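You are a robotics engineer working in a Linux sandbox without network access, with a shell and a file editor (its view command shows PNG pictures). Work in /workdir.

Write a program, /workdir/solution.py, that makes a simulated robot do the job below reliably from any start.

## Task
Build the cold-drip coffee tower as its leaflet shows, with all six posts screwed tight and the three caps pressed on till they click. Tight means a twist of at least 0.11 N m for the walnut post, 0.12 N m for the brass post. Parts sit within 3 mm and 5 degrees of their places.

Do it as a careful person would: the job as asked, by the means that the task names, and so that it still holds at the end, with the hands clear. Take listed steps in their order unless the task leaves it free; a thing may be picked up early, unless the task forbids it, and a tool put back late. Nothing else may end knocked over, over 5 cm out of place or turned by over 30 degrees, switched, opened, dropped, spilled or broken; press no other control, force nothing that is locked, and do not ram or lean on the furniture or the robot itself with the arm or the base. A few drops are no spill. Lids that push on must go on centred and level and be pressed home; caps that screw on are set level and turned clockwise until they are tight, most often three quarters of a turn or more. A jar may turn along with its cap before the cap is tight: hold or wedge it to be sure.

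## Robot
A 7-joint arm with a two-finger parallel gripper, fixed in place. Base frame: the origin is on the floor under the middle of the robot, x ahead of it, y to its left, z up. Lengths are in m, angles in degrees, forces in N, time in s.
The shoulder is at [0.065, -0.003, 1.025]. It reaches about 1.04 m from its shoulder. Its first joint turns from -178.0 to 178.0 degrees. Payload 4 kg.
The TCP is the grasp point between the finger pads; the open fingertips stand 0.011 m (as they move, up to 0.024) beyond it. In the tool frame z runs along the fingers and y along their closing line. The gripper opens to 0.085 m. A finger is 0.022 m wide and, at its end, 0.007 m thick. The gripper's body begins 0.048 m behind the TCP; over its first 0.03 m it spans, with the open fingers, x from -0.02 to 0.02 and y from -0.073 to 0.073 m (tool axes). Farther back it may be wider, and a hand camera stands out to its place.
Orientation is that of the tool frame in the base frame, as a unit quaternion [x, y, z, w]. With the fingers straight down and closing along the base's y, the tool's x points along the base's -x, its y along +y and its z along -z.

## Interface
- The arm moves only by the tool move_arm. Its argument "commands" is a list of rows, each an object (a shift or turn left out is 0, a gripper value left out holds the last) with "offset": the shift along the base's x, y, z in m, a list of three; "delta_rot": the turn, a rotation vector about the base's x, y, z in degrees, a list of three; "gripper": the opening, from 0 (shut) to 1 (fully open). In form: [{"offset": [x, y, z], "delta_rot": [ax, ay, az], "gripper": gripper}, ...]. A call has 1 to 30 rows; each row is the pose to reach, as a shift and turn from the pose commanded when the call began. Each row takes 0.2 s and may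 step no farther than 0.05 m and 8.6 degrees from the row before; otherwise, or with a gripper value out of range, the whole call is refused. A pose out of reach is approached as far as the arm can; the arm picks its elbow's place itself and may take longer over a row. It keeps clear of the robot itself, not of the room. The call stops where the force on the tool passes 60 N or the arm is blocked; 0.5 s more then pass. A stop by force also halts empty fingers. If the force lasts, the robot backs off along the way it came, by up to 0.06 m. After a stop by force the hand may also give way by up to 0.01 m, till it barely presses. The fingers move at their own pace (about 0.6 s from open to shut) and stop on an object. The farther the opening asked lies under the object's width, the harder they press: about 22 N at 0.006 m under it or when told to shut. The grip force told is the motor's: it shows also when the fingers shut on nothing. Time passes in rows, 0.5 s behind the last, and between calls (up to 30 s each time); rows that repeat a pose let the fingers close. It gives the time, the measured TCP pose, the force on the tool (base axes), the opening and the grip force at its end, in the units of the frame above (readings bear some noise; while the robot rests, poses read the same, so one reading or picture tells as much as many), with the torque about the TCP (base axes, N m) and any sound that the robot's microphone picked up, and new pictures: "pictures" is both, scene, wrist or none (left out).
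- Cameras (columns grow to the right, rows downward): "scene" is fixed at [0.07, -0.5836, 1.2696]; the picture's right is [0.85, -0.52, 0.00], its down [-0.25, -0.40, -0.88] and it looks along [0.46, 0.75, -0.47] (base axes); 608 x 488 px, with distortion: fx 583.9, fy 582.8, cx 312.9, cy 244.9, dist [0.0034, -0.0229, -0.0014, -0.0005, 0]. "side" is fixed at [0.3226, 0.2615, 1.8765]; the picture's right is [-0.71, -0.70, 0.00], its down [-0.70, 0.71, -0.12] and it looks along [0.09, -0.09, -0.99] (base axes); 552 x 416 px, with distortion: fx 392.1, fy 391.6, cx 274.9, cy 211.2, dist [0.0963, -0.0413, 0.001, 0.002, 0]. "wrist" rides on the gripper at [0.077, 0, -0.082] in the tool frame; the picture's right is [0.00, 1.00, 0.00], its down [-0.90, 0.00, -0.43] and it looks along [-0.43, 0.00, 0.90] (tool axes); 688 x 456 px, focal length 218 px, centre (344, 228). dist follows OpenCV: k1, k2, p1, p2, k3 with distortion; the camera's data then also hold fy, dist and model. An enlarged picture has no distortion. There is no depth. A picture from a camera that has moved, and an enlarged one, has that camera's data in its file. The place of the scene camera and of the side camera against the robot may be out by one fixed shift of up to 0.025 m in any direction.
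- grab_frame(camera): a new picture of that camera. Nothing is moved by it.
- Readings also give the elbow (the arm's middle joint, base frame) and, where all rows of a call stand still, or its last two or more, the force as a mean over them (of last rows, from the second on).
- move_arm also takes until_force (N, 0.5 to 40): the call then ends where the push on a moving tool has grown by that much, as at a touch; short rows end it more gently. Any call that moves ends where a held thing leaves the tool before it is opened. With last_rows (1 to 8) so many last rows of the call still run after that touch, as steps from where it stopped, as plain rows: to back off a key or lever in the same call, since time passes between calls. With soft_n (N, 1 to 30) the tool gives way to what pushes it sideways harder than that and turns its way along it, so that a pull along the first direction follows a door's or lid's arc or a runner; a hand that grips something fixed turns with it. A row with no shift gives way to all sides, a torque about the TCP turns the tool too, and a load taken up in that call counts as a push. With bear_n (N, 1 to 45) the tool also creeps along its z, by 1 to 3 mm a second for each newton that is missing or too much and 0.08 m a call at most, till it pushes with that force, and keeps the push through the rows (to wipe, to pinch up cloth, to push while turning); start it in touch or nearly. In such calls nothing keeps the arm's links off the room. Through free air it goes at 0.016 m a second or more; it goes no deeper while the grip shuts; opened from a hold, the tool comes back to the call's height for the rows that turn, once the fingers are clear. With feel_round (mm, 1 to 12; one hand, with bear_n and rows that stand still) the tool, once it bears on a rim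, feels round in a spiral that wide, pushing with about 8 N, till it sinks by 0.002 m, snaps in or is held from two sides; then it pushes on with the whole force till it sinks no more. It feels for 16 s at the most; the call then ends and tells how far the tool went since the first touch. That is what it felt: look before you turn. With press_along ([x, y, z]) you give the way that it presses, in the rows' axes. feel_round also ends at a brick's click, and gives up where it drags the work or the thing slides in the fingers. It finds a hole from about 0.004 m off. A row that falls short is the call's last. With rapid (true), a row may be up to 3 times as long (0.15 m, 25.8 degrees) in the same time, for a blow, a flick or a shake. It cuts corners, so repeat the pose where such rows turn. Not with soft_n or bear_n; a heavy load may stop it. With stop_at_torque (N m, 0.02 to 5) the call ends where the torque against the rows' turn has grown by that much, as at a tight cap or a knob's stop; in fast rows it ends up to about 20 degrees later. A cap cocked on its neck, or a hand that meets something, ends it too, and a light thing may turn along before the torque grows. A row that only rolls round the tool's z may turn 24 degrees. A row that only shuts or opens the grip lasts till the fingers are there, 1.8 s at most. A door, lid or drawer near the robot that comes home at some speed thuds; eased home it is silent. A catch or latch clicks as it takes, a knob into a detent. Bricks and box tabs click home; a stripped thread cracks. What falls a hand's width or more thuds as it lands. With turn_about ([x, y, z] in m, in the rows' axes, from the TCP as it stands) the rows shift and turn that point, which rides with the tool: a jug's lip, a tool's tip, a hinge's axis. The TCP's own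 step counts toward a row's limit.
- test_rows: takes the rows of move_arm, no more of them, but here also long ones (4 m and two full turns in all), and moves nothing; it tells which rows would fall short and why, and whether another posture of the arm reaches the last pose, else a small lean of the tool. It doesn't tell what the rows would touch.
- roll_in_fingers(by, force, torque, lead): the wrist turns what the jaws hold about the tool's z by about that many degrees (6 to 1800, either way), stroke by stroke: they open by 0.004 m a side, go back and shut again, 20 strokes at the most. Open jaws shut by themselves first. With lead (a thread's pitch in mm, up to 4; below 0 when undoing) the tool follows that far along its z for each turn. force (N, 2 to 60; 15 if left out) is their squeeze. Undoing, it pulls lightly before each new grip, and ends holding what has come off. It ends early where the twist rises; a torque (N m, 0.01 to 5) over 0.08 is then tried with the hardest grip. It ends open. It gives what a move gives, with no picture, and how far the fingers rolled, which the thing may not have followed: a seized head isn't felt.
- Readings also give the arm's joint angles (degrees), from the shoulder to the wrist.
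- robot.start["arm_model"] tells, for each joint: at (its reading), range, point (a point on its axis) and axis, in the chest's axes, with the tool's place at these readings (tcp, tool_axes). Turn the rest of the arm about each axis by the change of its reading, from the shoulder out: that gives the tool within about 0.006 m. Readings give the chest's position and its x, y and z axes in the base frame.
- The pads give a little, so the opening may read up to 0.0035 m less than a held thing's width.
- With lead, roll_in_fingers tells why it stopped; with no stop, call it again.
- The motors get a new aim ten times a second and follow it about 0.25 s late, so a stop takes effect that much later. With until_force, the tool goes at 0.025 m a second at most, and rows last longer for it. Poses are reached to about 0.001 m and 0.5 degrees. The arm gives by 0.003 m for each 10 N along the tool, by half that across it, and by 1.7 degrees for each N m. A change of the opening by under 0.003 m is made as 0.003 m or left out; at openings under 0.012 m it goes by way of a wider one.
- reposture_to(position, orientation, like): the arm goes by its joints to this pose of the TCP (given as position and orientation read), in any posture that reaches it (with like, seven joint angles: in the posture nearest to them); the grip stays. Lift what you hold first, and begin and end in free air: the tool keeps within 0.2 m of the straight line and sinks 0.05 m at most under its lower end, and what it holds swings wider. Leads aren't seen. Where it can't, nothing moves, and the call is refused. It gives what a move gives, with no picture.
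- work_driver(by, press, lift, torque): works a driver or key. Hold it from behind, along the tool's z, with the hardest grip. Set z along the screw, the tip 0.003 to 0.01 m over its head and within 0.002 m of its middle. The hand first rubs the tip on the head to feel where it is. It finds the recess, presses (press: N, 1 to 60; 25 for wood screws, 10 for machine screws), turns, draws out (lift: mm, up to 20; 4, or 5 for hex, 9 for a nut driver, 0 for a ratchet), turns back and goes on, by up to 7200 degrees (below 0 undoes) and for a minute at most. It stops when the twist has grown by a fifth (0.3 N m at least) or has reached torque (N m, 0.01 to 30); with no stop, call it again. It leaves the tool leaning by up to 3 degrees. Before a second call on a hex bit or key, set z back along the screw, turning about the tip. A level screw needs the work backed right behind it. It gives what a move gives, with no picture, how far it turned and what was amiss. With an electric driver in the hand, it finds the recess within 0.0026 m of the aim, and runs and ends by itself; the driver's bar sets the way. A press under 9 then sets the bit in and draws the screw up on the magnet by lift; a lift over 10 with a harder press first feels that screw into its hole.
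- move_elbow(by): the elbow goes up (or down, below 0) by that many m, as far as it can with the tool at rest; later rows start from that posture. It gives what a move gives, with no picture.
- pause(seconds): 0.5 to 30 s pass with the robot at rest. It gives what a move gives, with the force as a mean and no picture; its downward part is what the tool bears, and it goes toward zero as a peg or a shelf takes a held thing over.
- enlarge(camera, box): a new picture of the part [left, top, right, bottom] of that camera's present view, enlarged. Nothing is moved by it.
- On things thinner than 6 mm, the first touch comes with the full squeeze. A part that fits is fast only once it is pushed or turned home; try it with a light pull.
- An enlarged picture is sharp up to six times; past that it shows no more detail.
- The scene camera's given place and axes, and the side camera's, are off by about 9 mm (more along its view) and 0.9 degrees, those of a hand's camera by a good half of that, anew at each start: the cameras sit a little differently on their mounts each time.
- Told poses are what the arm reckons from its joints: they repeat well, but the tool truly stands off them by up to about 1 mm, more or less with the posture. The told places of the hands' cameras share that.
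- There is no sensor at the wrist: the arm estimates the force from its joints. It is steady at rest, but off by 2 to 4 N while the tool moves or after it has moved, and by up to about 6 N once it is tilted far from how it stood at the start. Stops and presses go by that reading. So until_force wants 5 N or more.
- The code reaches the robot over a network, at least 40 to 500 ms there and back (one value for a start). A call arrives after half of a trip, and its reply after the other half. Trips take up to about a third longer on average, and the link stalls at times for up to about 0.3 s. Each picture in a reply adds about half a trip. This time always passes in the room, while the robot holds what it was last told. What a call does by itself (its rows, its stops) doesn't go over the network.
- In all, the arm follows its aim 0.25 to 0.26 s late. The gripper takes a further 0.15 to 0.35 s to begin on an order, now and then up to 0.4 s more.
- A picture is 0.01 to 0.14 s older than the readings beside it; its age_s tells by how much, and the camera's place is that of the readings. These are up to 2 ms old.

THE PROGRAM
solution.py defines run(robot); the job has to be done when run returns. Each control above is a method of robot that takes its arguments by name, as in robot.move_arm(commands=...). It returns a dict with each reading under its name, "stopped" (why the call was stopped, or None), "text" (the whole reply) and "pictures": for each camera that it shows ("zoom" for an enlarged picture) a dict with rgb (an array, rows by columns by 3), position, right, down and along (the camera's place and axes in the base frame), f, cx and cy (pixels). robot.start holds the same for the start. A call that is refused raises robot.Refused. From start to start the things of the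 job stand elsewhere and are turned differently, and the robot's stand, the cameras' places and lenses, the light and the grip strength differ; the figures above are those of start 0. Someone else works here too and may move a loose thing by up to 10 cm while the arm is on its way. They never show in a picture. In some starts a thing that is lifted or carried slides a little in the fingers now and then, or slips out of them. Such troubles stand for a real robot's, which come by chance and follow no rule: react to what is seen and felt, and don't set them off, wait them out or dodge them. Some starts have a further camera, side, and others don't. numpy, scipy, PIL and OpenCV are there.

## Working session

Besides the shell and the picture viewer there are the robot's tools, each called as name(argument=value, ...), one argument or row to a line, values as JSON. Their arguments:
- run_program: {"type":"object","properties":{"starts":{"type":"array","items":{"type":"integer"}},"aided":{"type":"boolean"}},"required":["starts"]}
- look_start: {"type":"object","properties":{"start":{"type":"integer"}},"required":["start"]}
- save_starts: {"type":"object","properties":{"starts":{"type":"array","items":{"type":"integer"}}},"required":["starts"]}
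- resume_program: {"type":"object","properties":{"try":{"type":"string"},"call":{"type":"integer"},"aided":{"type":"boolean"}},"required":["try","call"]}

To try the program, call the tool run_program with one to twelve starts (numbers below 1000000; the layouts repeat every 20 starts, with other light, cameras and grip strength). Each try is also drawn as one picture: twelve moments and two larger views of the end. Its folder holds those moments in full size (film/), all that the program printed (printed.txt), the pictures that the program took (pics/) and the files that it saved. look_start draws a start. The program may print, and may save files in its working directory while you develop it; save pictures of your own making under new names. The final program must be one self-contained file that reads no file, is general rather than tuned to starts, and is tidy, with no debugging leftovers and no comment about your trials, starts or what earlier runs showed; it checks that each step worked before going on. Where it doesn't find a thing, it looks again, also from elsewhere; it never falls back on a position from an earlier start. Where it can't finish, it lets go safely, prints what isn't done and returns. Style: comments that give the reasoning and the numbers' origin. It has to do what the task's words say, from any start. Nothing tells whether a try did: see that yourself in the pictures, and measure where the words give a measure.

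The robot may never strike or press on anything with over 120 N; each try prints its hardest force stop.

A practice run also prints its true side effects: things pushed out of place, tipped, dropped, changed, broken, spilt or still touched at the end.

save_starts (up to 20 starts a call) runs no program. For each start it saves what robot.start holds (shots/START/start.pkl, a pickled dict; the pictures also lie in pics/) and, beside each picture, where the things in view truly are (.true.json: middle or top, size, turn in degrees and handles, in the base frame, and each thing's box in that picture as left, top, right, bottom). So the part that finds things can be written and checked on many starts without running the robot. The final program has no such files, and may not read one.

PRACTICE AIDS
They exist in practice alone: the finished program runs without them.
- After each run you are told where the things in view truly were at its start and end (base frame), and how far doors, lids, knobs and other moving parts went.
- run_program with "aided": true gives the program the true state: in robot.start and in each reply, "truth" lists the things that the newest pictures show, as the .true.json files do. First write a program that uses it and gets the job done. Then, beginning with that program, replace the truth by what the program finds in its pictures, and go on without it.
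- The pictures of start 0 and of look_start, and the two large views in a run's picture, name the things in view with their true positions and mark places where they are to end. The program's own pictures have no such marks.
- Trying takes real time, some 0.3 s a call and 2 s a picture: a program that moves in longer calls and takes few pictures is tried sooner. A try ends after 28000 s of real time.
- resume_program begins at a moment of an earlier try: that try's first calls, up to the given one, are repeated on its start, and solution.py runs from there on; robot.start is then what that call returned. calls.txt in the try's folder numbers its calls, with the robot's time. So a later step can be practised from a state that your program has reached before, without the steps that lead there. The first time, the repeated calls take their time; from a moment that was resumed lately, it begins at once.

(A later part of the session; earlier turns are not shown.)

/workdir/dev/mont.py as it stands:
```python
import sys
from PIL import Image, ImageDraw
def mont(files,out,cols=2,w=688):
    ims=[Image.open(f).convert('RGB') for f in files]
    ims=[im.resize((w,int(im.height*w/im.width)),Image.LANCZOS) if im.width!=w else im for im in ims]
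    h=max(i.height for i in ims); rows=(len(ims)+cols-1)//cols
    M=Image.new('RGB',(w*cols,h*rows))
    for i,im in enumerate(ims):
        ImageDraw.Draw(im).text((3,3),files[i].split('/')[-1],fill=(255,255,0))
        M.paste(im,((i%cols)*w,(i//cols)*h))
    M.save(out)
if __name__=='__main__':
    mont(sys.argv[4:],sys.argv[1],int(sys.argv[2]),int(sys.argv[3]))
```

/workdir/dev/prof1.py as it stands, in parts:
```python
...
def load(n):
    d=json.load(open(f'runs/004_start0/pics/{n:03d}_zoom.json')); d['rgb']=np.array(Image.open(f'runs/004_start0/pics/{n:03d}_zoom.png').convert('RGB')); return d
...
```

View /workdir/pics/a.png

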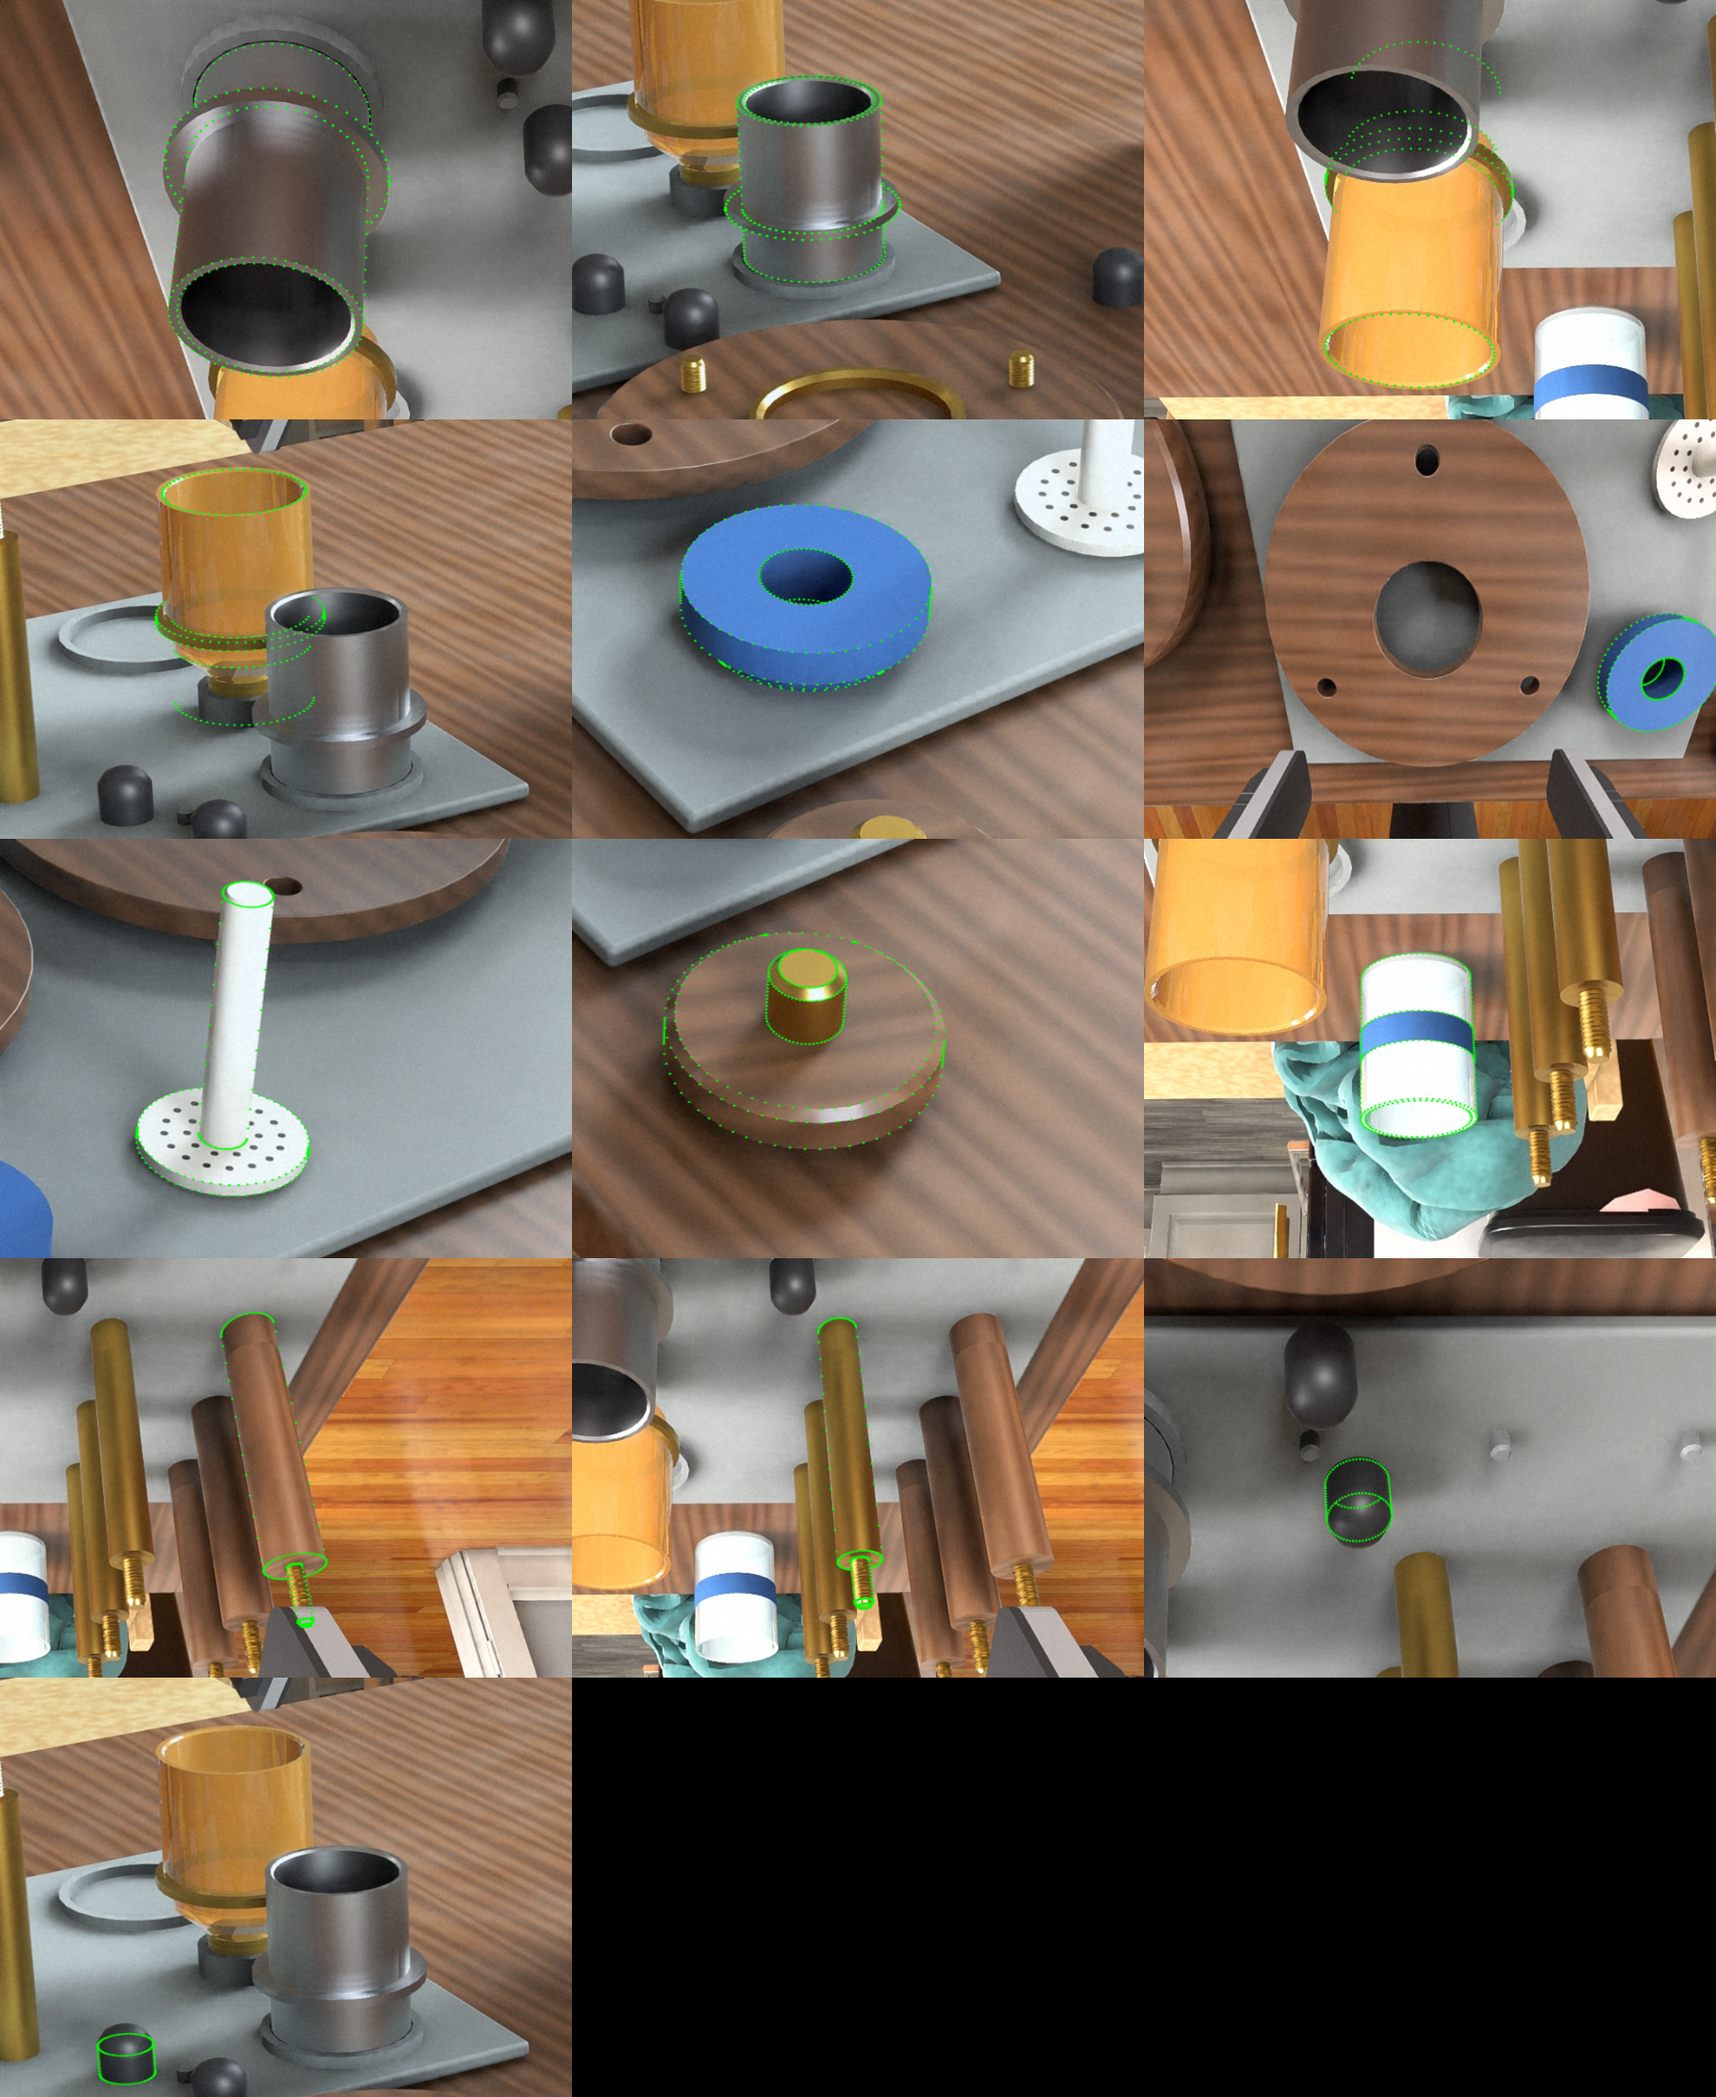

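```bash
cd /workdir
cat > dev/kin.py <<'E'
import pickle,numpy as np
from scipy.spatial.transform import Rotation as Rot
d=pickle.load(open('shots/0/start.pkl','rb')); m=d['arm_model']
P=np.array(m['point']);A=np.array(m['axis']);at=np.array(m['at'])
def fk(q):
    R=np.eye(3);t=np.zeros(3);pts=[]
    for i in range(7):
        pts.append(R@P[i]+t)
        Ri=Rot.from_rotvec(A[i]/np.linalg.norm(A[i])*np.radians(q[i]-at[i])).as_matrix()
        t=t+R@(P[i]-Ri@P[i]); R=R@Ri
    return R@np.array(m['tcp'])+t,R@np.array(m['tool_axes']).T,np.array(pts)
for j4 in (2,10,15,20,25,30,40):
    p,R,pts=fk([0,80,0,j4,0,70,0]); w=p-0.3095*R[:,2]
    print(j4,np.round(w,4),np.linalg.norm(w-[0.06,0,0]).round(4))
print(np.round(fk([0]*7)[2],4),fk([0]*7)[0])
for s in range(1,20,3):
    d=pickle.load(open(f'shots/{s}/start.pkl','rb')); print(np.round(fk(d['joint angles'])[0]+d['chest position']-np.array(d['position']),4), d['arm_model']['point'][0])
E
python3 dev/kin.py
```

```text
2 [0.7856 0.0012 0.1167] 0.7349
10 [0.7886 0.0012 0.073 ] 0.7323
15 [0.7874 0.0012 0.0456] 0.7288
20 [0.7838 0.0012 0.0184] 0.7241
25 [ 0.7779  0.0012 -0.0084] 0.7179
30 [ 0.7696  0.0012 -0.0345] 0.7105
40 [ 0.7465  0.0012 -0.0842] 0.6916
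[[ 0.06    0.     -0.1284]
 [ 0.06   -0.0054  0.    ]
 [ 0.06   -0.0118  0.2104]
 [ 0.06   -0.0054  0.4208]
 [ 0.06    0.001   0.6292]
 [ 0.06    0.0012  0.7351]
 [ 0.0601  0.0013  0.9025]] [0.06011724 0.00124892 1.04463531]
[ 0.0001 -0.0003 -0.0002] [0.06, 0.0, -0.1284]
[0.0001 0.0001 0.0002] [0.06, 0.0, -0.1284]
[-0.     -0.0003 -0.0002] [0.06, 0.0, -0.1284]
[ 0.0002  0.0003 -0.0001] [0.06, 0.0, -0.1284]
[-0.0001 -0.0002 -0.0002] [0.06, 0.0, -0.1284]
[-0.0004 -0.0004 -0.    ] [0.06, 0.0, -0.1284]
[0.0002 0.0002 0.0001] [0.06, 0.0, -0.1284]
```

```bash
cd /workdir; cat > dev/lib1.py <<'E'
import numpy as np, time, pickle
from scipy.spatial.transform import Rotation as Rot
np.set_printoptions(suppress=True,linewidth=170,precision=4)
DOWN=np.array([[-1.,0,0],[0,1,0],[0,0,-1]]); Z=np.array([0,0,1.]); SH=np.array([0.06,0,1.025])
def rot(v): return Rot.from_rotvec(np.asarray(v,float),degrees=True).as_matrix()
def rv(R): return Rot.from_matrix(R).as_rotvec(degrees=True)
def az(p): return np.degrees(np.arctan2(p[1],p[0]-0.06))
def ori(p,spin=0,tilt=0): return rot(Z*(az(p)+spin))@rot([0,-tilt,0])@rot(Z*180)@DOWN
def split(R):
    z=-R[:,2]; c=np.cross(Z,z); s=np.linalg.norm(c)
    sw=c/s*np.degrees(np.arctan2(s,z[2])) if s>1e-9 else np.zeros(3)
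    x=rot(-sw)@R[:,0]
    return sw,np.degrees(np.arctan2(x[1],x[0]))
def join(sw,h): return rot(sw)@rot(Z*(h+180))@DOWN
def wrap(a): return (a+180)%360-180
def tip(w): return 0.011+0.057*(np.sqrt(1-((w/2-0.0051)/0.057)**2)-0.755)
class Arm:
    def __init__(s,robot): s.r=robot; s.last=robot.start; s.t0=time.time()
    @property
    def p(s): return np.array(s.last['position'])
    @property
    def R(s): return Rot.from_quat(s.last['orientation']).as_matrix()
    def show(s,tag=''):
        l=s.last; ex={k:v for k,v in l.items() if k not in ('stopped','text','time','position','orientation','force','moment','width','finger_force','joint angles','elbow',"joints allow a turn about the tool's z of",'chest position','chest axes','pictures','truth','arm_model')}
        print(f"[{tag}] t={l['time']} p={l['position']} F={l['force']} M={l['moment']} w={l['width']} ff={l['finger_force']} j={l['joint angles']} stop={l['stopped']} {ex}")
    def call(s,name,**k):
        s.last=getattr(s.r,name)(**k); return s.last
    def move(s,rows,**k): return s.call('move_arm',commands=rows,**k)
    def goto(s,p,R=None,w=None,step=0.035,exact=False,**k):
        p=np.array(p,float); R=s.R if R is None else R
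        p0=s.p; sw0,h0=split(s.R); sw1,h1=split(R)
        h0=az(p0)+wrap(h0-az(p0)); h1=az(p)+wrap(h1-az(p))
        n=max(1,int(np.ceil(max(np.linalg.norm(p-p0)/step,np.hypot(np.linalg.norm(sw1-sw0),h1-h0)/8))))
        poses=[(p0+(p-p0)*i/n,join(sw0+(sw1-sw0)*i/n,h0+(h1-h0)*i/n)) for i in range(1,n+1)]
        for i in range(0,n,20):
            pp,RR=s.p,s.R
            rows=[dict(offset=(a-pp).tolist(),delta_rot=rv(b@RR.T).tolist()) for a,b in poses[i:i+20]]
            if w is not None:
                for r in rows: r['gripper']=min(1,w/0.085)
            s.move(rows,**k)
            if s.last['stopped']: s.show('STOP'); return
        if exact:
            for _ in range(3):
                e=np.linalg.norm(p-s.p); a=np.linalg.norm(rv(R@s.R.T))
                print('   err',np.round((p-s.p)*1e3,2),np.round(rv(R@s.R.T),2))
                if e<2.5e-4 and a<0.17: break
                s.move([dict(offset=(p-s.p).tolist(),delta_rot=rv(R@s.R.T).tolist())]*2)
    def grip(s,w): return s.move([dict(gripper=min(1,w/0.085))])
    def down(s,d,F=6,step=0.003,**k):
        n=min(30,max(1,int(np.ceil(d/step))))
        return s.move([dict(offset=[0,0,-d*i/n]) for i in range(1,n+1)],until_force=F,**k)
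def szoom(robot,P,r,cam='scene'):
    c=SC[cam]; q=np.array(P)-c['position']; z=q@c['along']; H,W=c['rgb'].shape[:2]
    u=c['cx']+c['f']*q@c['right']/z; v=c['cy']+c['f']*q@c['down']/z; h=max(H/12,c['f']*r/z); w=h*W/H
    u=np.clip(u,w,W-w); v=np.clip(v,h,H-h)
    return robot.enlarge(camera=cam,box=[int(u-w),int(v-h),int(u+w),int(v+h)])
SC={}
def wzoom(a,P,rad):
    R=a.R; pos=a.p+R@np.array([0.077,0,-0.082]); r,d,al=R@np.array([0,1,0.]),R@np.array([-0.902,0,-0.431]),R@np.array([-0.431,0,0.902]); q=np.array(P)-pos
    u=344+218.1*q@r/(q@al); v=228+218.1*q@d/(q@al); h=min(228,max(38,218.1*rad/(q@al))); w=h*688/456
    u=np.clip(u,w,688-w); v=np.clip(v,h,456-h)
    return a.r.enlarge(camera='wrist',box=[int(u-w),int(v-h),int(u+w),int(v+h)])['pictures']['zoom']
E
cat > solution.py <<'E'
import sys,os; sys.path.insert(0,'/workdir/dev')
from lib1 import *
def run(robot):
    a=Arm(robot); SC.update(robot.start['pictures'])
    o=np.array([0.0007,0.0006,0]); B=np.array([0.52,0.2,0.772])+o
    p=np.array([0.5,0.05,1.08])
    a.call('reposture_to',position=p.tolist(),orientation=Rot.from_matrix(ori(p)).as_quat().tolist(),like=[az(p),15,0,85,0,80,0]); a.show('repo')
    p=np.array([0.45,-0.05,0.90])
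    for h,w in ((54,0.085),(54,0.03),(-36,0.0)):
        a.goto(p,rot(Z*(h+180))@DOWN,w=w,exact=True); a.grip(w); a.show('sil'); szoom(robot,p+[0,0,0.09],0.13)
    # beaker
    P=np.array([0.521,0.634,0.75])+o; R=ori(P,0,20); g=P+Z*0.057
    a.goto([0.5,0.2,1.02],ori(B),w=0.085); a.goto([0.5,0.55,1.0],R); a.goto(g-R[:,2]*0.06,R,exact=True); wzoom(a,P+Z*0.035,0.06)
    a.goto(g,R,step=0.02,exact=True); a.grip(0.05); a.show('beaker grip')
    a.goto(g+Z*0.17,ori(P,0,24)); a.show('lift'); wzoom(a,a.p,0.06)
    R=ori(B,0,20); g=B+Z*0.057
    a.goto(g+Z*0.15,R); a.goto(g+Z*0.012,R,exact=True); a.show('hover'); wzoom(a,a.p,0.06)
    a.down(0.016); a.show('down'); a.grip(0.075); a.show('open'); a.goto(g+Z*0.1,R)
    # lid
    P=np.array([0.44,-0.113,0.758])+o; R=ori(P); g=P+Z*(0.008+tip(0.058))
    a.goto(g+Z*0.15,R,w=0.075); a.goto(g+Z*0.05,R,exact=True);wzoom(a,P,0.05); a.goto(g,R,step=0.02,exact=True); a.grip(0.05); a.show('lid grip')
    a.goto(g+Z*0.14,R); R=ori(B); g=B+Z*(0.070-0.0065+0.008+tip(0.058))
    a.goto(g+Z*0.05,R); a.goto(g+Z*0.012,R,exact=True); a.show('hover'); wzoom(a,a.p,0.06)
    a.down(0.016); a.show('down');a.down(0.005,10); a.show('down'); a.grip(0.07); a.show('open'); a.goto(g+Z*0.1,R); szoom(robot,B+Z*0.04,0.06)
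    # walnut
    P=np.array([0.415,0.395,0.758])+o; R=ori(P); g=P+Z*(0.108-0.028+tip(0.024))
    a.goto(g+Z*0.08,R,w=0.04); a.goto(g+Z*0.05,R,exact=True);wzoom(a,P+Z*0.07,0.07); a.goto(g,R,step=0.02,exact=True); a.grip(0.016); a.show('post grip')
    a.goto(g+Z*0.05,R,step=0.01); a.show('lift')
    S=B+0.061*np.array([np.cos(np.radians(120)),np.sin(np.radians(120)),0]); R=ori(S); g=S+Z*(0.108-0.028+tip(0.024))
    a.goto(g+Z*0.04,R); a.goto(g+Z*0.018,R,exact=True); a.show('hover'); wzoom(a,S+Z*0.04,0.05)
    a.down(0.02,step=0.002); a.show('down'); print('foot z',a.p[2]-g[2]); szoom(robot,S,0.03)
    a.call('roll_in_fingers',by=360,lead=1.25,torque=0.15); a.show('roll'); print(a.last['text']); szoom(robot,S,0.03)
    a.call('roll_in_fingers',by=1080,lead=1.25,torque=0.15); a.show('roll'); print(a.last['text']); szoom(robot,S,0.03)
    print(time.time()-a.t0)
E
```

```text
(no output)
```

run_program(
  starts=[0],
)

```text
start 0: the program ran to its end; ended at 222 s after 89 calls; force stops 0; side effects: none; picture: runs/005_start0/film.png
truly, at the start (base frame, m): tower base middle [0.52, 0.2, 0.767], turned -90.0 degrees; ring shelf middle [0.468, 0.01, 0.771], turned -90.0 degrees; ring shelf middle [0.64, 0.01, 0.771], turned -90.0 degrees; blue-banded beaker middle [0.521, 0.634, 0.785], turned 168.0 degrees; beaker lid middle [0.44, -0.113, 0.766], turned -90.0 degrees; steel filter cup middle [0.585, 0.345, 0.793], turned -90.0 degrees; drip screen middle [0.53, -0.113, 0.799], turned -90.0 degrees; amber water jar middle [0.585, 0.42, 0.805], turned -90.0 degrees; jar lid middle [0.397, -0.201, 0.766], turned -18.0 degrees; walnut post middle [0.415, 0.515, 0.823], turned -90.0 degrees; brass post middle [0.48, 0.515, 0.819], turned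 -90.0 degrees; post cap middle [0.672, 0.278, 0.76], turned -72.0 degrees; walnut post middle [0.415, 0.455, 0.823], turned -90.0 degrees; brass post middle [0.48, 0.455, 0.819], turned -90.0 degrees; post cap middle [0.505, 0.356, 0.768], turned -28.0 degrees; walnut post middle [0.415, 0.395, 0.823], turned -90.0 degrees
truly, at the end (base frame, m): tower base middle [0.52, 0.2, 0.767], turned -90.0 degrees; ring shelf middle [0.468, 0.01, 0.771], turned -90.0 degrees; ring shelf middle [0.64, 0.01, 0.771], turned -90.0 degrees; blue-banded beaker middle [0.521, 0.201, 0.807], turned 136.0 degrees; beaker lid middle [0.52, 0.2, 0.843], turned -51.0 degrees; steel filter cup middle [0.585, 0.345, 0.793], turned -90.0 degrees; drip screen middle [0.53, -0.113, 0.799], turned -90.0 degrees; amber water jar middle [0.585, 0.42, 0.805], turned -90.0 degrees; jar lid middle [0.397, -0.201, 0.766], turned -18.0 degrees; walnut post middle [0.415, 0.515, 0.823], turned -90.0 degrees; brass post middle [0.48, 0.515, 0.819], turned -90.0 degrees; post cap middle [0.672, 0.278, 0.76], turned -72.0 degrees; walnut post middle [0.415, 0.455, 0.823], turned -90.0 degrees; brass post middle [0.48, 0.455, 0.819], turned -90.0 degrees; post cap middle [0.505, 0.356, 0.768], turned -28.0 degrees; walnut post middle [0.49, 0.253, 0.837], turned -112.0 degrees
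0.08] w=0.0241 ff=21.2 j=[43.4, 40.5, -7.9, 83.7, 6.3, 56.3, -4.9] stop=None {'mean force': [2.03, 2.18, -0.38]}
[lift] t=122.1 p=[0.4162, 0.3954, 0.9125] F=[0.4, 0.6, -1.3] M=[-0.01, -0.02, -0.1] w=0.0235 ff=21.8 j=[42.8, 37.2, -8.5, 79.5, 5.5, 63.8, -4.0] stop=None {}
   err [-0.3  -0.57  1.15] [0.22 0.06 0.23]
   err [ 0.   -0.07 -0.45] [0.08 0.14 0.23]
   err [-0.1  -0.07 -0.25] [ 0.22  0.06 -0.35]
[hover] t=129.0 p=[0.49, 0.253, 0.8942] F=[0.5, 1.7, -1.9] M=[-0.08, 0.0, -0.07] w=0.0235 ff=21.7 j=[27.8, 34.0, -3.9, 89.0, 2.4, 57.0, -1.8] stop=None {}
[down] t=131.5 p=[0.4896, 0.2529, 0.8896] F=[1.0, 0.2, -0.9] M=[0.02, 0.1, -0.06] w=0.0235 ff=21.5 j=[27.8, 34.3, -3.9, 89.4, 2.4, 56.2, -1.8] stop=stopped in row 5: the force on the tool changed by as much as was asked; the commanded pose now lies on the row's line, as far along as the tool got {'stopped in row 5': "the force on the tool changed by as much as was asked; the commanded pose now lies on the row's line, as far along as the tool got"}
foot z 0.013054172858643964
[roll] t=154.5 p=[0.4903, 0.2532, 0.8881] F=[1.8, 1.2, -0.4] M=[-0.04, 0.13, -0.17] w=0.0357 ff=0.0 j=[54.8, 38.4, 40.3, 90.7, -27.5, 60.8, -156.7] stop=None {'mean force': [1.49, 0.91, -0.51], 'fingers rolled': 360.0, 'strokes': 3}
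time: 154.5
position: [0.4903, 0.2532, 0.8881]
orientation: [-0.261, 0.965, 0.001, 0.002]
force: [1.8, 1.2, -0.4]
mean force: [1.49, 0.91, -0.51]
moment: [-0.04, 0.13, -0.17]
width: 0.0357
finger_force: 0.0
joint angles: [54.8, 38.4, 40.3, 90.7, -27.5, 60.8, -156.7]
elbow: [0.2179, 0.2122, 1.3521]
chest position: [0.0001, -0.0001, 1.0249]
chest axes: [[1.0, 0.0, 0.0], [0.0, 1.0, 0.0], [0.0, 0.0, 1.0]]
fingers rolled: 360.0
strokes: 3
[roll] t=221.0 p=[0.49, 0.2536, 0.8862] F=[2.2, 1.9, -1.2] M=[-0.14, 0.18, -0.15] w=0.0357 ff=0.0 j=[43.9, 34.9, 21.6, 91.0, -15.0, 56.2, -100.0] stop=the twist at the wrist rose to the torque asked for {'mean force': [2.22, 1.88, -1.12], 'fingers rolled': 702.0, 'strokes': 6}
time: 221.0
position: [0.49, 0.2536, 0.8862]
orientation: [0.752, -0.659, 0.0, -0.007]
force: [2.2, 1.9, -1.2]
mean force: [2.22, 1.88, -1.12]
moment: [-0.14, 0.18, -0.15]
width: 0.0357
finger_force: 0.0
joint angles: [43.9, 34.9, 21.6, 91.0, -15.0, 56.2, -100.0]
elbow: [0.2392, 0.164, 1.369]
chest position: [0.0001, -0.0001, 1.0249]
chest axes: [[1.0, 0.0, 0.0], [0.0, 1.0, 0.0], [0.0, 0.0, 1.0]]
fingers rolled: 702.0
strokes: 6
stopped: the twist at the wrist rose to the torque asked for
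518.56502866745
```

```bash
cd /workdir; head -60 runs/005_start0/printed.txt | cut -c1-230; cat runs/005_start0/calls.txt | tr '\n' ';' | cut -c1-2500; F=(runs/005_start0/pics/*zoom.png); python3 dev/mont.py pics/a.png 3 560 ${F[@]:0:3} ${F[@]:4:1} ${F[@]:7:1} ${F[@]:10:4}
```

```text
[repo] t=6.9 p=[0.5, 0.0495, 1.0797] F=[0.7, 3.4, -0.2] M=[-0.36, -0.01, -0.1] w=0.0853 ff=0.0 j=[8.1, 18.0, 3.0, 78.5, -1.2, 83.6, 1.5] stop=None {}
   err [ 0.1 -0.2  0. ] [0.15 0.21 0.25]
   err [ 0.3 -0.2 -0.2] [ 0.05 -0.1  -0.26]
   err [-0.5  0.3  0. ] [ 0.   -0.26  0.15]
[sil] t=14.1 p=[0.4497, -0.0498, 0.9] F=[1.2, 1.1, -1.7] M=[-0.03, -0.01, -0.15] w=0.0853 ff=0.2 j=[-10.5, 21.5, -3.7, 109.7, 1.5, 48.3, 59.8] stop=None {'mean force': [1.18, 1.2, -1.63]}
   err [-0.3  0.3  0. ] [ 0.   -0.26 -0.26]
   err [ 0.6 -0.2 -0.2] [0.31 0.16 0.25]
   err [-0.7 -0.6 -0.3] [ 0.   -0.26 -0.26]
[sil] t=21.4 p=[0.45, -0.05, 0.8992] F=[0.8, 0.8, -0.4] M=[0.03, 0.15, -0.04] w=0.0303 ff=0.1 j=[-10.5, 21.9, -3.8, 109.3, 1.6, 48.7, 59.9] stop=None {'mean force': [0.81, 0.72, -0.55]}
   err [-0.3  0.1 -0.6] [-0.07  0.14  0.36]
   err [0.9 0.5 0.3] [ 0.33 -0.11 -0.36]
   err [-0.2 -0.7  0.4] [-0.07  0.14  0.11]
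[sil] t=30.2 p=[0.4495, -0.0503, 0.9008] F=[0.3, 0.3, -0.9] M=[0.06, 0.04, 0.03] w=0.0 ff=18.2 j=[5.5, 21.8, 17.5, 109.9, -8.6, 49.4, -19.8] stop=None {'mean force': [0.19, 0.49, -1.08]}
   err [0.33 0.21 0.48] [-0.09 -0.15  0.07]
   err [0.33 0.21 0.38] [0.04 0.29 0.25]
   err [ 0.23  0.21 -1.12] [-0.17 -0.17 -0.2 ]
   err [-0.5 -0.3 -0.9] [-0.2  -0.23  0.21]
   err [0.1 0.6 1.6] [0.19 0.25 0.26]
   err [ 0.9 -0.1 -0.4] [-0.12 -0.27 -0.21]
[beaker grip] t=50.5 p=[0.5221, 0.6342, 0.8077] F=[-0.3, 0.8, 1.1] M=[-0.02, -0.09, 0.01] w=0.0575 ff=21.6 j=[51.8, 65.5, -6.5, 43.7, 7.5, 51.1, -2.9] stop=None {'mean force': [-0.4, 1.39, -0.07]}
[lift] t=52.5 p=[0.5218, 0.6344, 0.9755] F=[0.3, 0.5, -0.5] M=[0.13, 0.07, -0.09] w=0.0575 ff=21.5 j=[51.8, 55.3, -7.1, 36.3, 6.7, 64.6, -2.4] stop=None {}
   err [-0.6  0.3  0.6] [-0.01  0.11  0.21]
   err [ 0.1 -0.2 -1.1] [ 0.06  0.13 -0.23]
   err [0.7 0.5 0.6] [ 0.09  0.02 -0.24]
[hover] t=62.1 p=[0.5217, 0.2011, 0.8411] F=[1.4, 1.1, -1.3] M=[-0.01, 0.05, -0.17] w=0.0575 ff=21.8 j=[23.6, 30.5, 0.2, 113.8, -0.1, 15.6, 0.0] stop=None {}
[down] t=65.0 p=[0.5215, 0.2009, 0.8299] F=[2.3, 0.1, 1.2] M=[0.11, 0.35, 0.04] w=0.0575 ff=21.1 j=[23.6, 31.9, 0.3, 114.3, -0.1, 13.7, 0.0] stop=stopped in row 6: the force on the tool changed by as much as was asked; the command
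[open] t=66.7 p=[0.5215, 0.2009, 0.8299] F=[2.0, -0.2, 0.8] M=[0.16, 0.35, 0.05] w=0.0748 ff=0.0 j=[23.6, 31.9, 0.3, 114.3, -0.1, 13.6, 0.0] stop=None {'mean force': [2.19, 0.08, 0.78]}
   err [ 0.4  -0.2   0.01] [-0.13 -0.1  -0.01]
   err [-0.6   0.5  -0.39] [ 0.02  0.11 -0.01]
   err [-0.1  -0.9   0.51] [ 0.    0.   -0.01]
   err [0.4  0.1  0.71] [ 0.    0.   -0.01]
   err [-0.4   0.2  -0.79] [ 0.02  0.11 -0.01]
   err [0.   0.2  0.51] [ 0.    0.   -0.01]
[lid grip] t=84.6 p=[0.4415, -0.1117, 0.786] F=[1.1, 0.5, -0.4] M=[-0.02, 0.23, -0.15] w=0.053 ff=10.8 j=[-9.8, 35.2, 9.4, 115.6, -10.8, 30.0, 10.4] stop=None {'mean force': [1.1, 0.33, -0.07]}
   err [0.2  0.6  0.01] [0.11 0.02 0.1 ]
   err [-0.2  -0.7   0.31] [ 0.11  0.02 -0.01]
   err [-0.6   0.2  -0.89] [-0.16  0.2  -0.01]
[hover] t=94.5 p=[0.5202, 0.2008, 0.8745] F=[1.6, 0.4, -0.1] M=[0.25, 0.21, -0.21] w=0.053 ff=10.8 j=[23.4, 35.9, -0.2, 89.5, 0.3, 54.8, -0.2] stop=None {}
[down] t=97.5 p=[0.5209, 0.2006, 0.863] F=[1.2, 0.2, 0.3] M=[0.08, 0.09, -0.03] w=0.053 ff=10.2 j=[23.3, 36.8, -0.3, 90.2, 0.4, 53.1, -0.2] stop=stopped in row 6: the force on the tool changed by as much as was asked; the commande
[down] t=98.8 p=[0.5211, 0.2007, 0.8629] F=[-1.1, -0.3, 8.8] M=[0.0, 0.17, -0.02] w=0.053 ff=11.4 j=[23.3, 36.8, -0.3, 90.2, 0.3, 53.1, -0.2] stop=None {}
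[open] t=100.7 p=[0.5212, 0.2007, 0.8631] F=[1.3, 1.0, 0.0] M=[-0.06, 0.13, -0.03] w=0.0707 ff=0.1 j=[23.3, 36.8, -0.3, 90.2, 0.4, 53.1, -0.2] stop=None {'mean force': [1.3, 1.15, 0.06]}
   err [ 0.8  -0.7   0.95] [0.1  0.05 0.03]
   err [-0.3   0.3  -0.05] [0.1  0.05 0.03]
   err [ 0.3  -0.1  -0.95] [-0.47 -0.08 -0.01]
   err [0.5  0.1  0.65] [-0.31 -0.14 -0.12]
   err [-0.4  -0.2  -0.45] [0.1  0.05 0.03]
   err [-0.3  -0.2  -0.45] [0.1  0.05 0.03]
[post grip] t=119.6 p=[0.4147, 0.395, 0.862] F=[2.1, 2.2, -0.3] M=[-0.23, 0.24, -0.08] w=0.0241 ff=21.2 j=[43.4, 40.5, -7.9, 83.7, 6.3, 56.3, -4.9] stop=None {'mean force': [2.03, 2.18, -0.38]}
[lift] t=122.1 p=[0.4162, 0.3954, 0.9125] F=[0.4, 0.6, -1.3] M=[-0.01, -0.02, -0.1] w=0.0235 ff=21.8 j=[42.8, 37.2, -8.5, 79.5, 5.5, 63.8, -4.0] stop=None {}
   err [-0.3  -0.57  1.15] [0.22 0.06 0.23]
   err [ 0.   -0.07 -0.45] [0.08 0.14 0.23]
   err [-0.1  -0.07 -0.25] [ 0.22  0.06 -0.35]
[hover] t=129.0 p=[0.49, 0.253, 0.8942] F=[0.5, 1.7, -1.9] M=[-0.08, 0.0, -0.07] w=0.0235 ff=21.7 j=[27.8, 34.0, -3.9, 89.0, 2.4, 57.0, -1.8] stop=None {}
[down] t=131.5 p=[0.4896, 0.2529, 0.8896] F=[1.0, 0.2, -0.9] M=[0.02, 0.1, -0.06] w=0.0235 ff=21.5 j=[27.8, 34.3, -3.9, 89.4, 2.4, 56.2, -1.8] stop=stopped in row 5: the force on the tool changed by as much as was asked; the comma
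foot z 0.013054172858643964
[roll] t=154.5 p=[0.4903, 0.2532, 0.8881] F=[1.8, 1.2, -0.4] M=[-0.04, 0.13, -0.17] w=0.0357 ff=0.0 j=[54.8, 38.4, 40.3, 90.7, -27.5, 60.8, -156.7] stop=None {'mean force': [1.49, 0.91, -0.51], 'fingers rolled': 360.0, 'strokes': 
time: 154.5
position: [0.4903, 0.2532, 0.8881]
orientation: [-0.261, 0.965, 0.001, 0.002]
force: [1.8, 1.2, -0.4]
1 6.9 s reposture_to;2 9.2 s move_arm;3 10.5 s move_arm;4 11.7 s move_arm;5 13.0 s move_arm;6 14.1 s move_arm;7 14.5 s enlarge;8 16.5 s move_arm;9 17.8 s move_arm;10 19.1 s move_arm;11 20.3 s move_arm;12 21.4 s move_arm;13 21.8 s enlarge;14 25.3 s move_arm;15 26.6 s move_arm;16 27.9 s move_arm;17 29.1 s move_arm;18 30.2 s move_arm;19 30.6 s enlarge;20 33.6 s move_arm;21 36.7 s move_arm;22 38.7 s move_arm;23 40.0 s move_arm;24 41.3 s move_arm;25 42.5 s move_arm;26 42.9 s enlarge;27 44.6 s move_arm;28 45.9 s move_arm;29 47.1 s move_arm;30 48.4 s move_arm;31 50.5 s move_arm;32 52.5 s move_arm;33 52.9 s enlarge;34 56.6 s move_arm;35 58.2 s move_arm;36 59.5 s move_arm;37 60.8 s move_arm;38 62.1 s move_arm;39 62.5 s enlarge;40 65.0 s move_arm;41 66.7 s move_arm;42 68.2 s move_arm;43 71.2 s move_arm;44 72.8 s move_arm;45 74.1 s move_arm;46 75.3 s move_arm;47 76.6 s move_arm;48 77.0 s enlarge;49 78.7 s move_arm;50 79.9 s move_arm;51 81.2 s move_arm;52 82.5 s move_arm;53 84.6 s move_arm;54 86.5 s move_arm;55 89.5 s move_arm;56 90.7 s move_arm;57 92.0 s move_arm;58 93.3 s move_arm;59 94.5 s move_arm;60 95.0 s enlarge;61 97.5 s move_arm;62 98.8 s move_arm;63 100.7 s move_arm;64 102.2 s move_arm;65 102.5 s enlarge;66 105.8 s move_arm;67 107.6 s move_arm;68 108.9 s move_arm;69 110.2 s move_arm;70 111.5 s move_arm;71 111.8 s enlarge;72 113.5 s move_arm;73 114.8 s move_arm;74 116.1 s move_arm;75 117.4 s move_arm;76 119.6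 s move_arm;77 122.1 s move_arm;78 124.0 s move_arm;79 125.1 s move_arm;80 126.4 s move_arm;81 127.7 s move_arm;82 129.0 s move_arm;83 129.4 s enlarge;84 131.5 s move_arm;85 131.9 s enlarge;86 154.5 s roll_in_fingers;87 154.9 s enlarge;88 221.0 s roll_in_fingers;89 221.4 s enlarge;
```

View /workdir/pics/a.png

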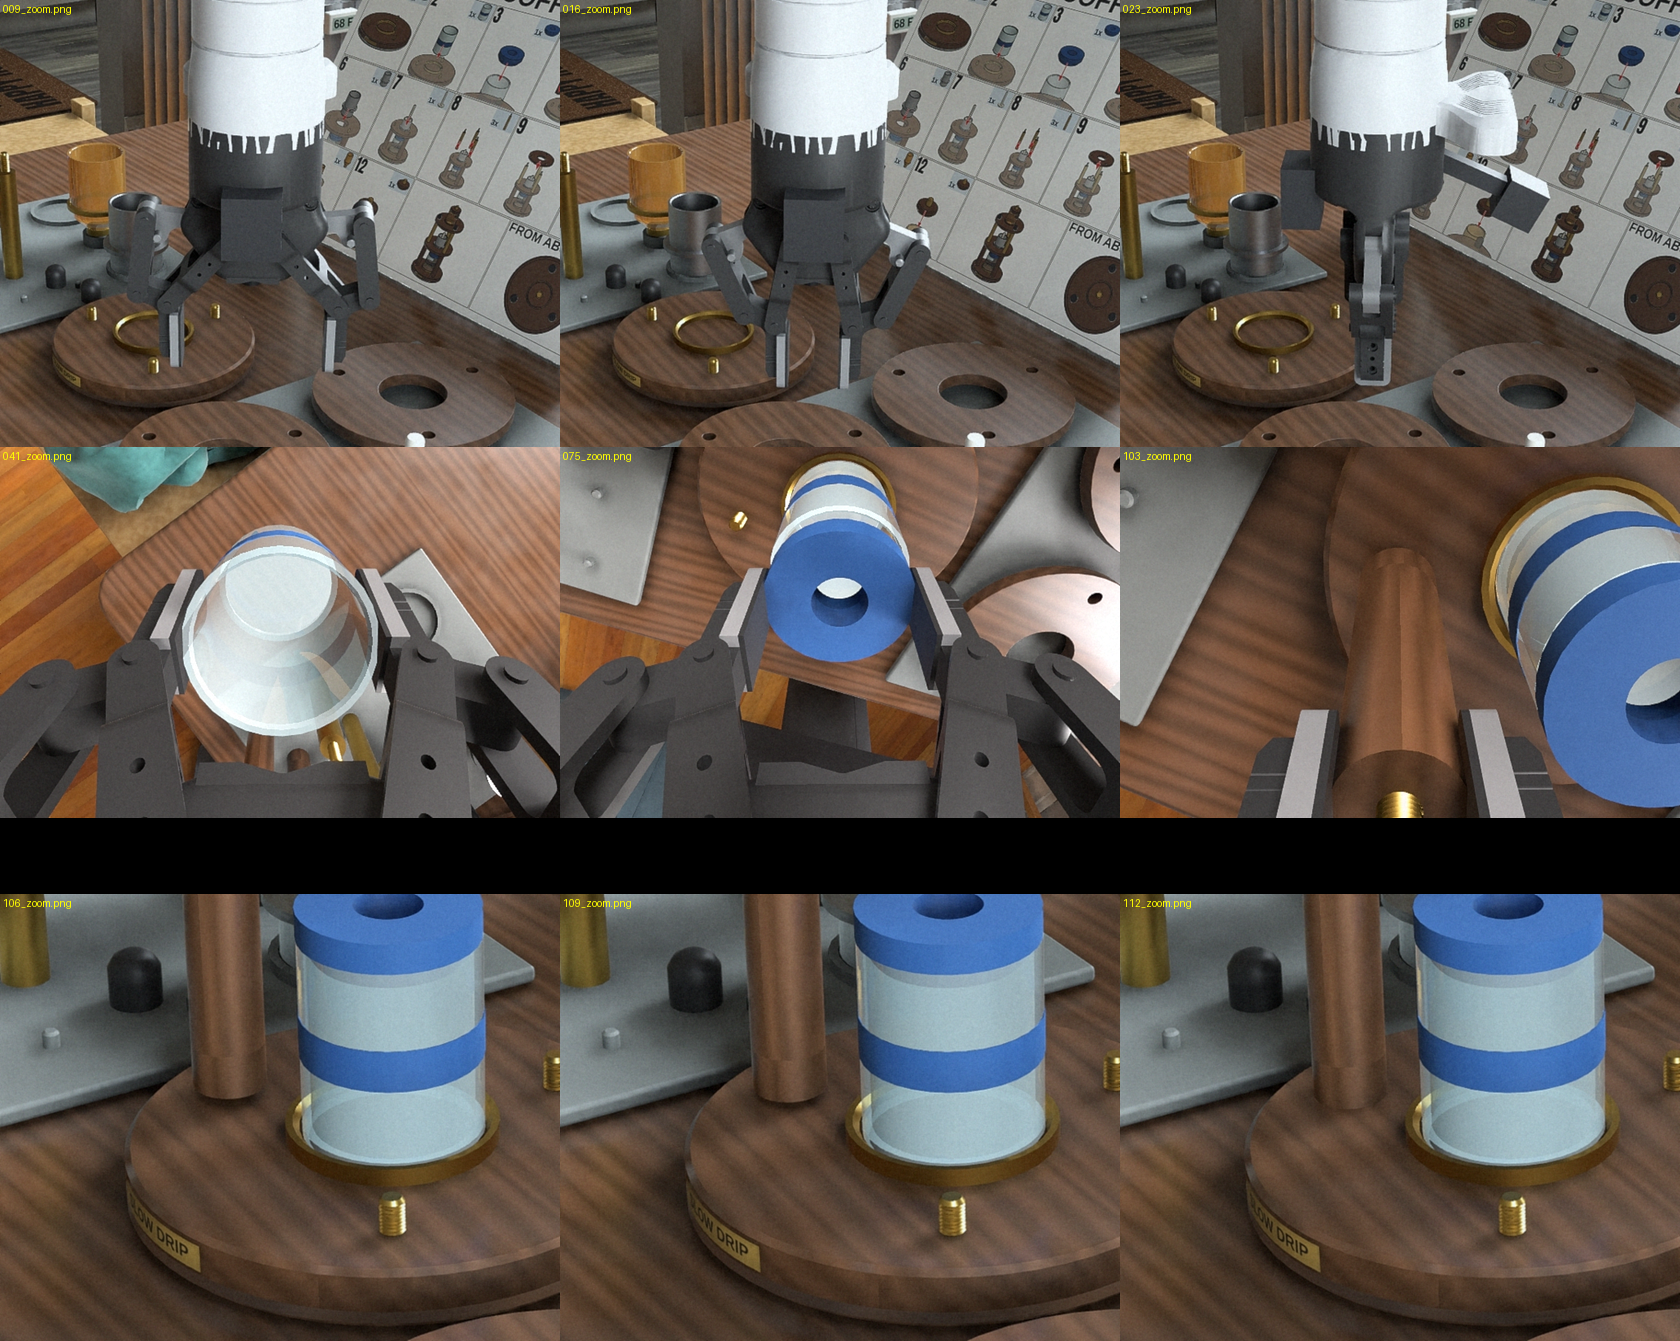

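```bash
cd /workdir
cat > solution.py <<'E'
import sys,os; sys.path.insert(0,'/workdir/dev')
from lib1 import *
def run(robot):
    a=Arm(robot); t=[time.time(),0]; print('begin',time.strftime('%H:%M:%S'))
    def T(s):
        print(s,'real',round(time.time()-t[0],1),'sim',round(a.last['time']-t[1],1)); t[:]=time.time(),a.last['time']
    p=np.array([0.5,0.05,1.08])
    a.call('reposture_to',position=p.tolist(),orientation=Rot.from_matrix(ori(p)).as_quat().tolist(),like=[az(p),15,0,85,0,80,0]); T('repo')
    a.call('pause',seconds=5); T('pause')
    robot.grab_frame(camera='wrist'); T('grab')
    robot.enlarge(camera='wrist',box=[200,100,400,240]); T('enl')
    robot.enlarge(camera='scene',box=[200,100,400,240]); T('enl scene')
    a.move([{}]); T('row')
    a.move([dict(offset=[0,0,-0.02])],pictures='wrist'); T('row+pic')
    a.move([dict(offset=[0,0.01*i,0]) for i in range(25)]); T('25 rows')
    robot.test_rows(commands=[dict(offset=[0.3,0.1,0.2])]); T('test')
    print('end',time.strftime('%H:%M:%S'))
E
```

```text
(no output)
```

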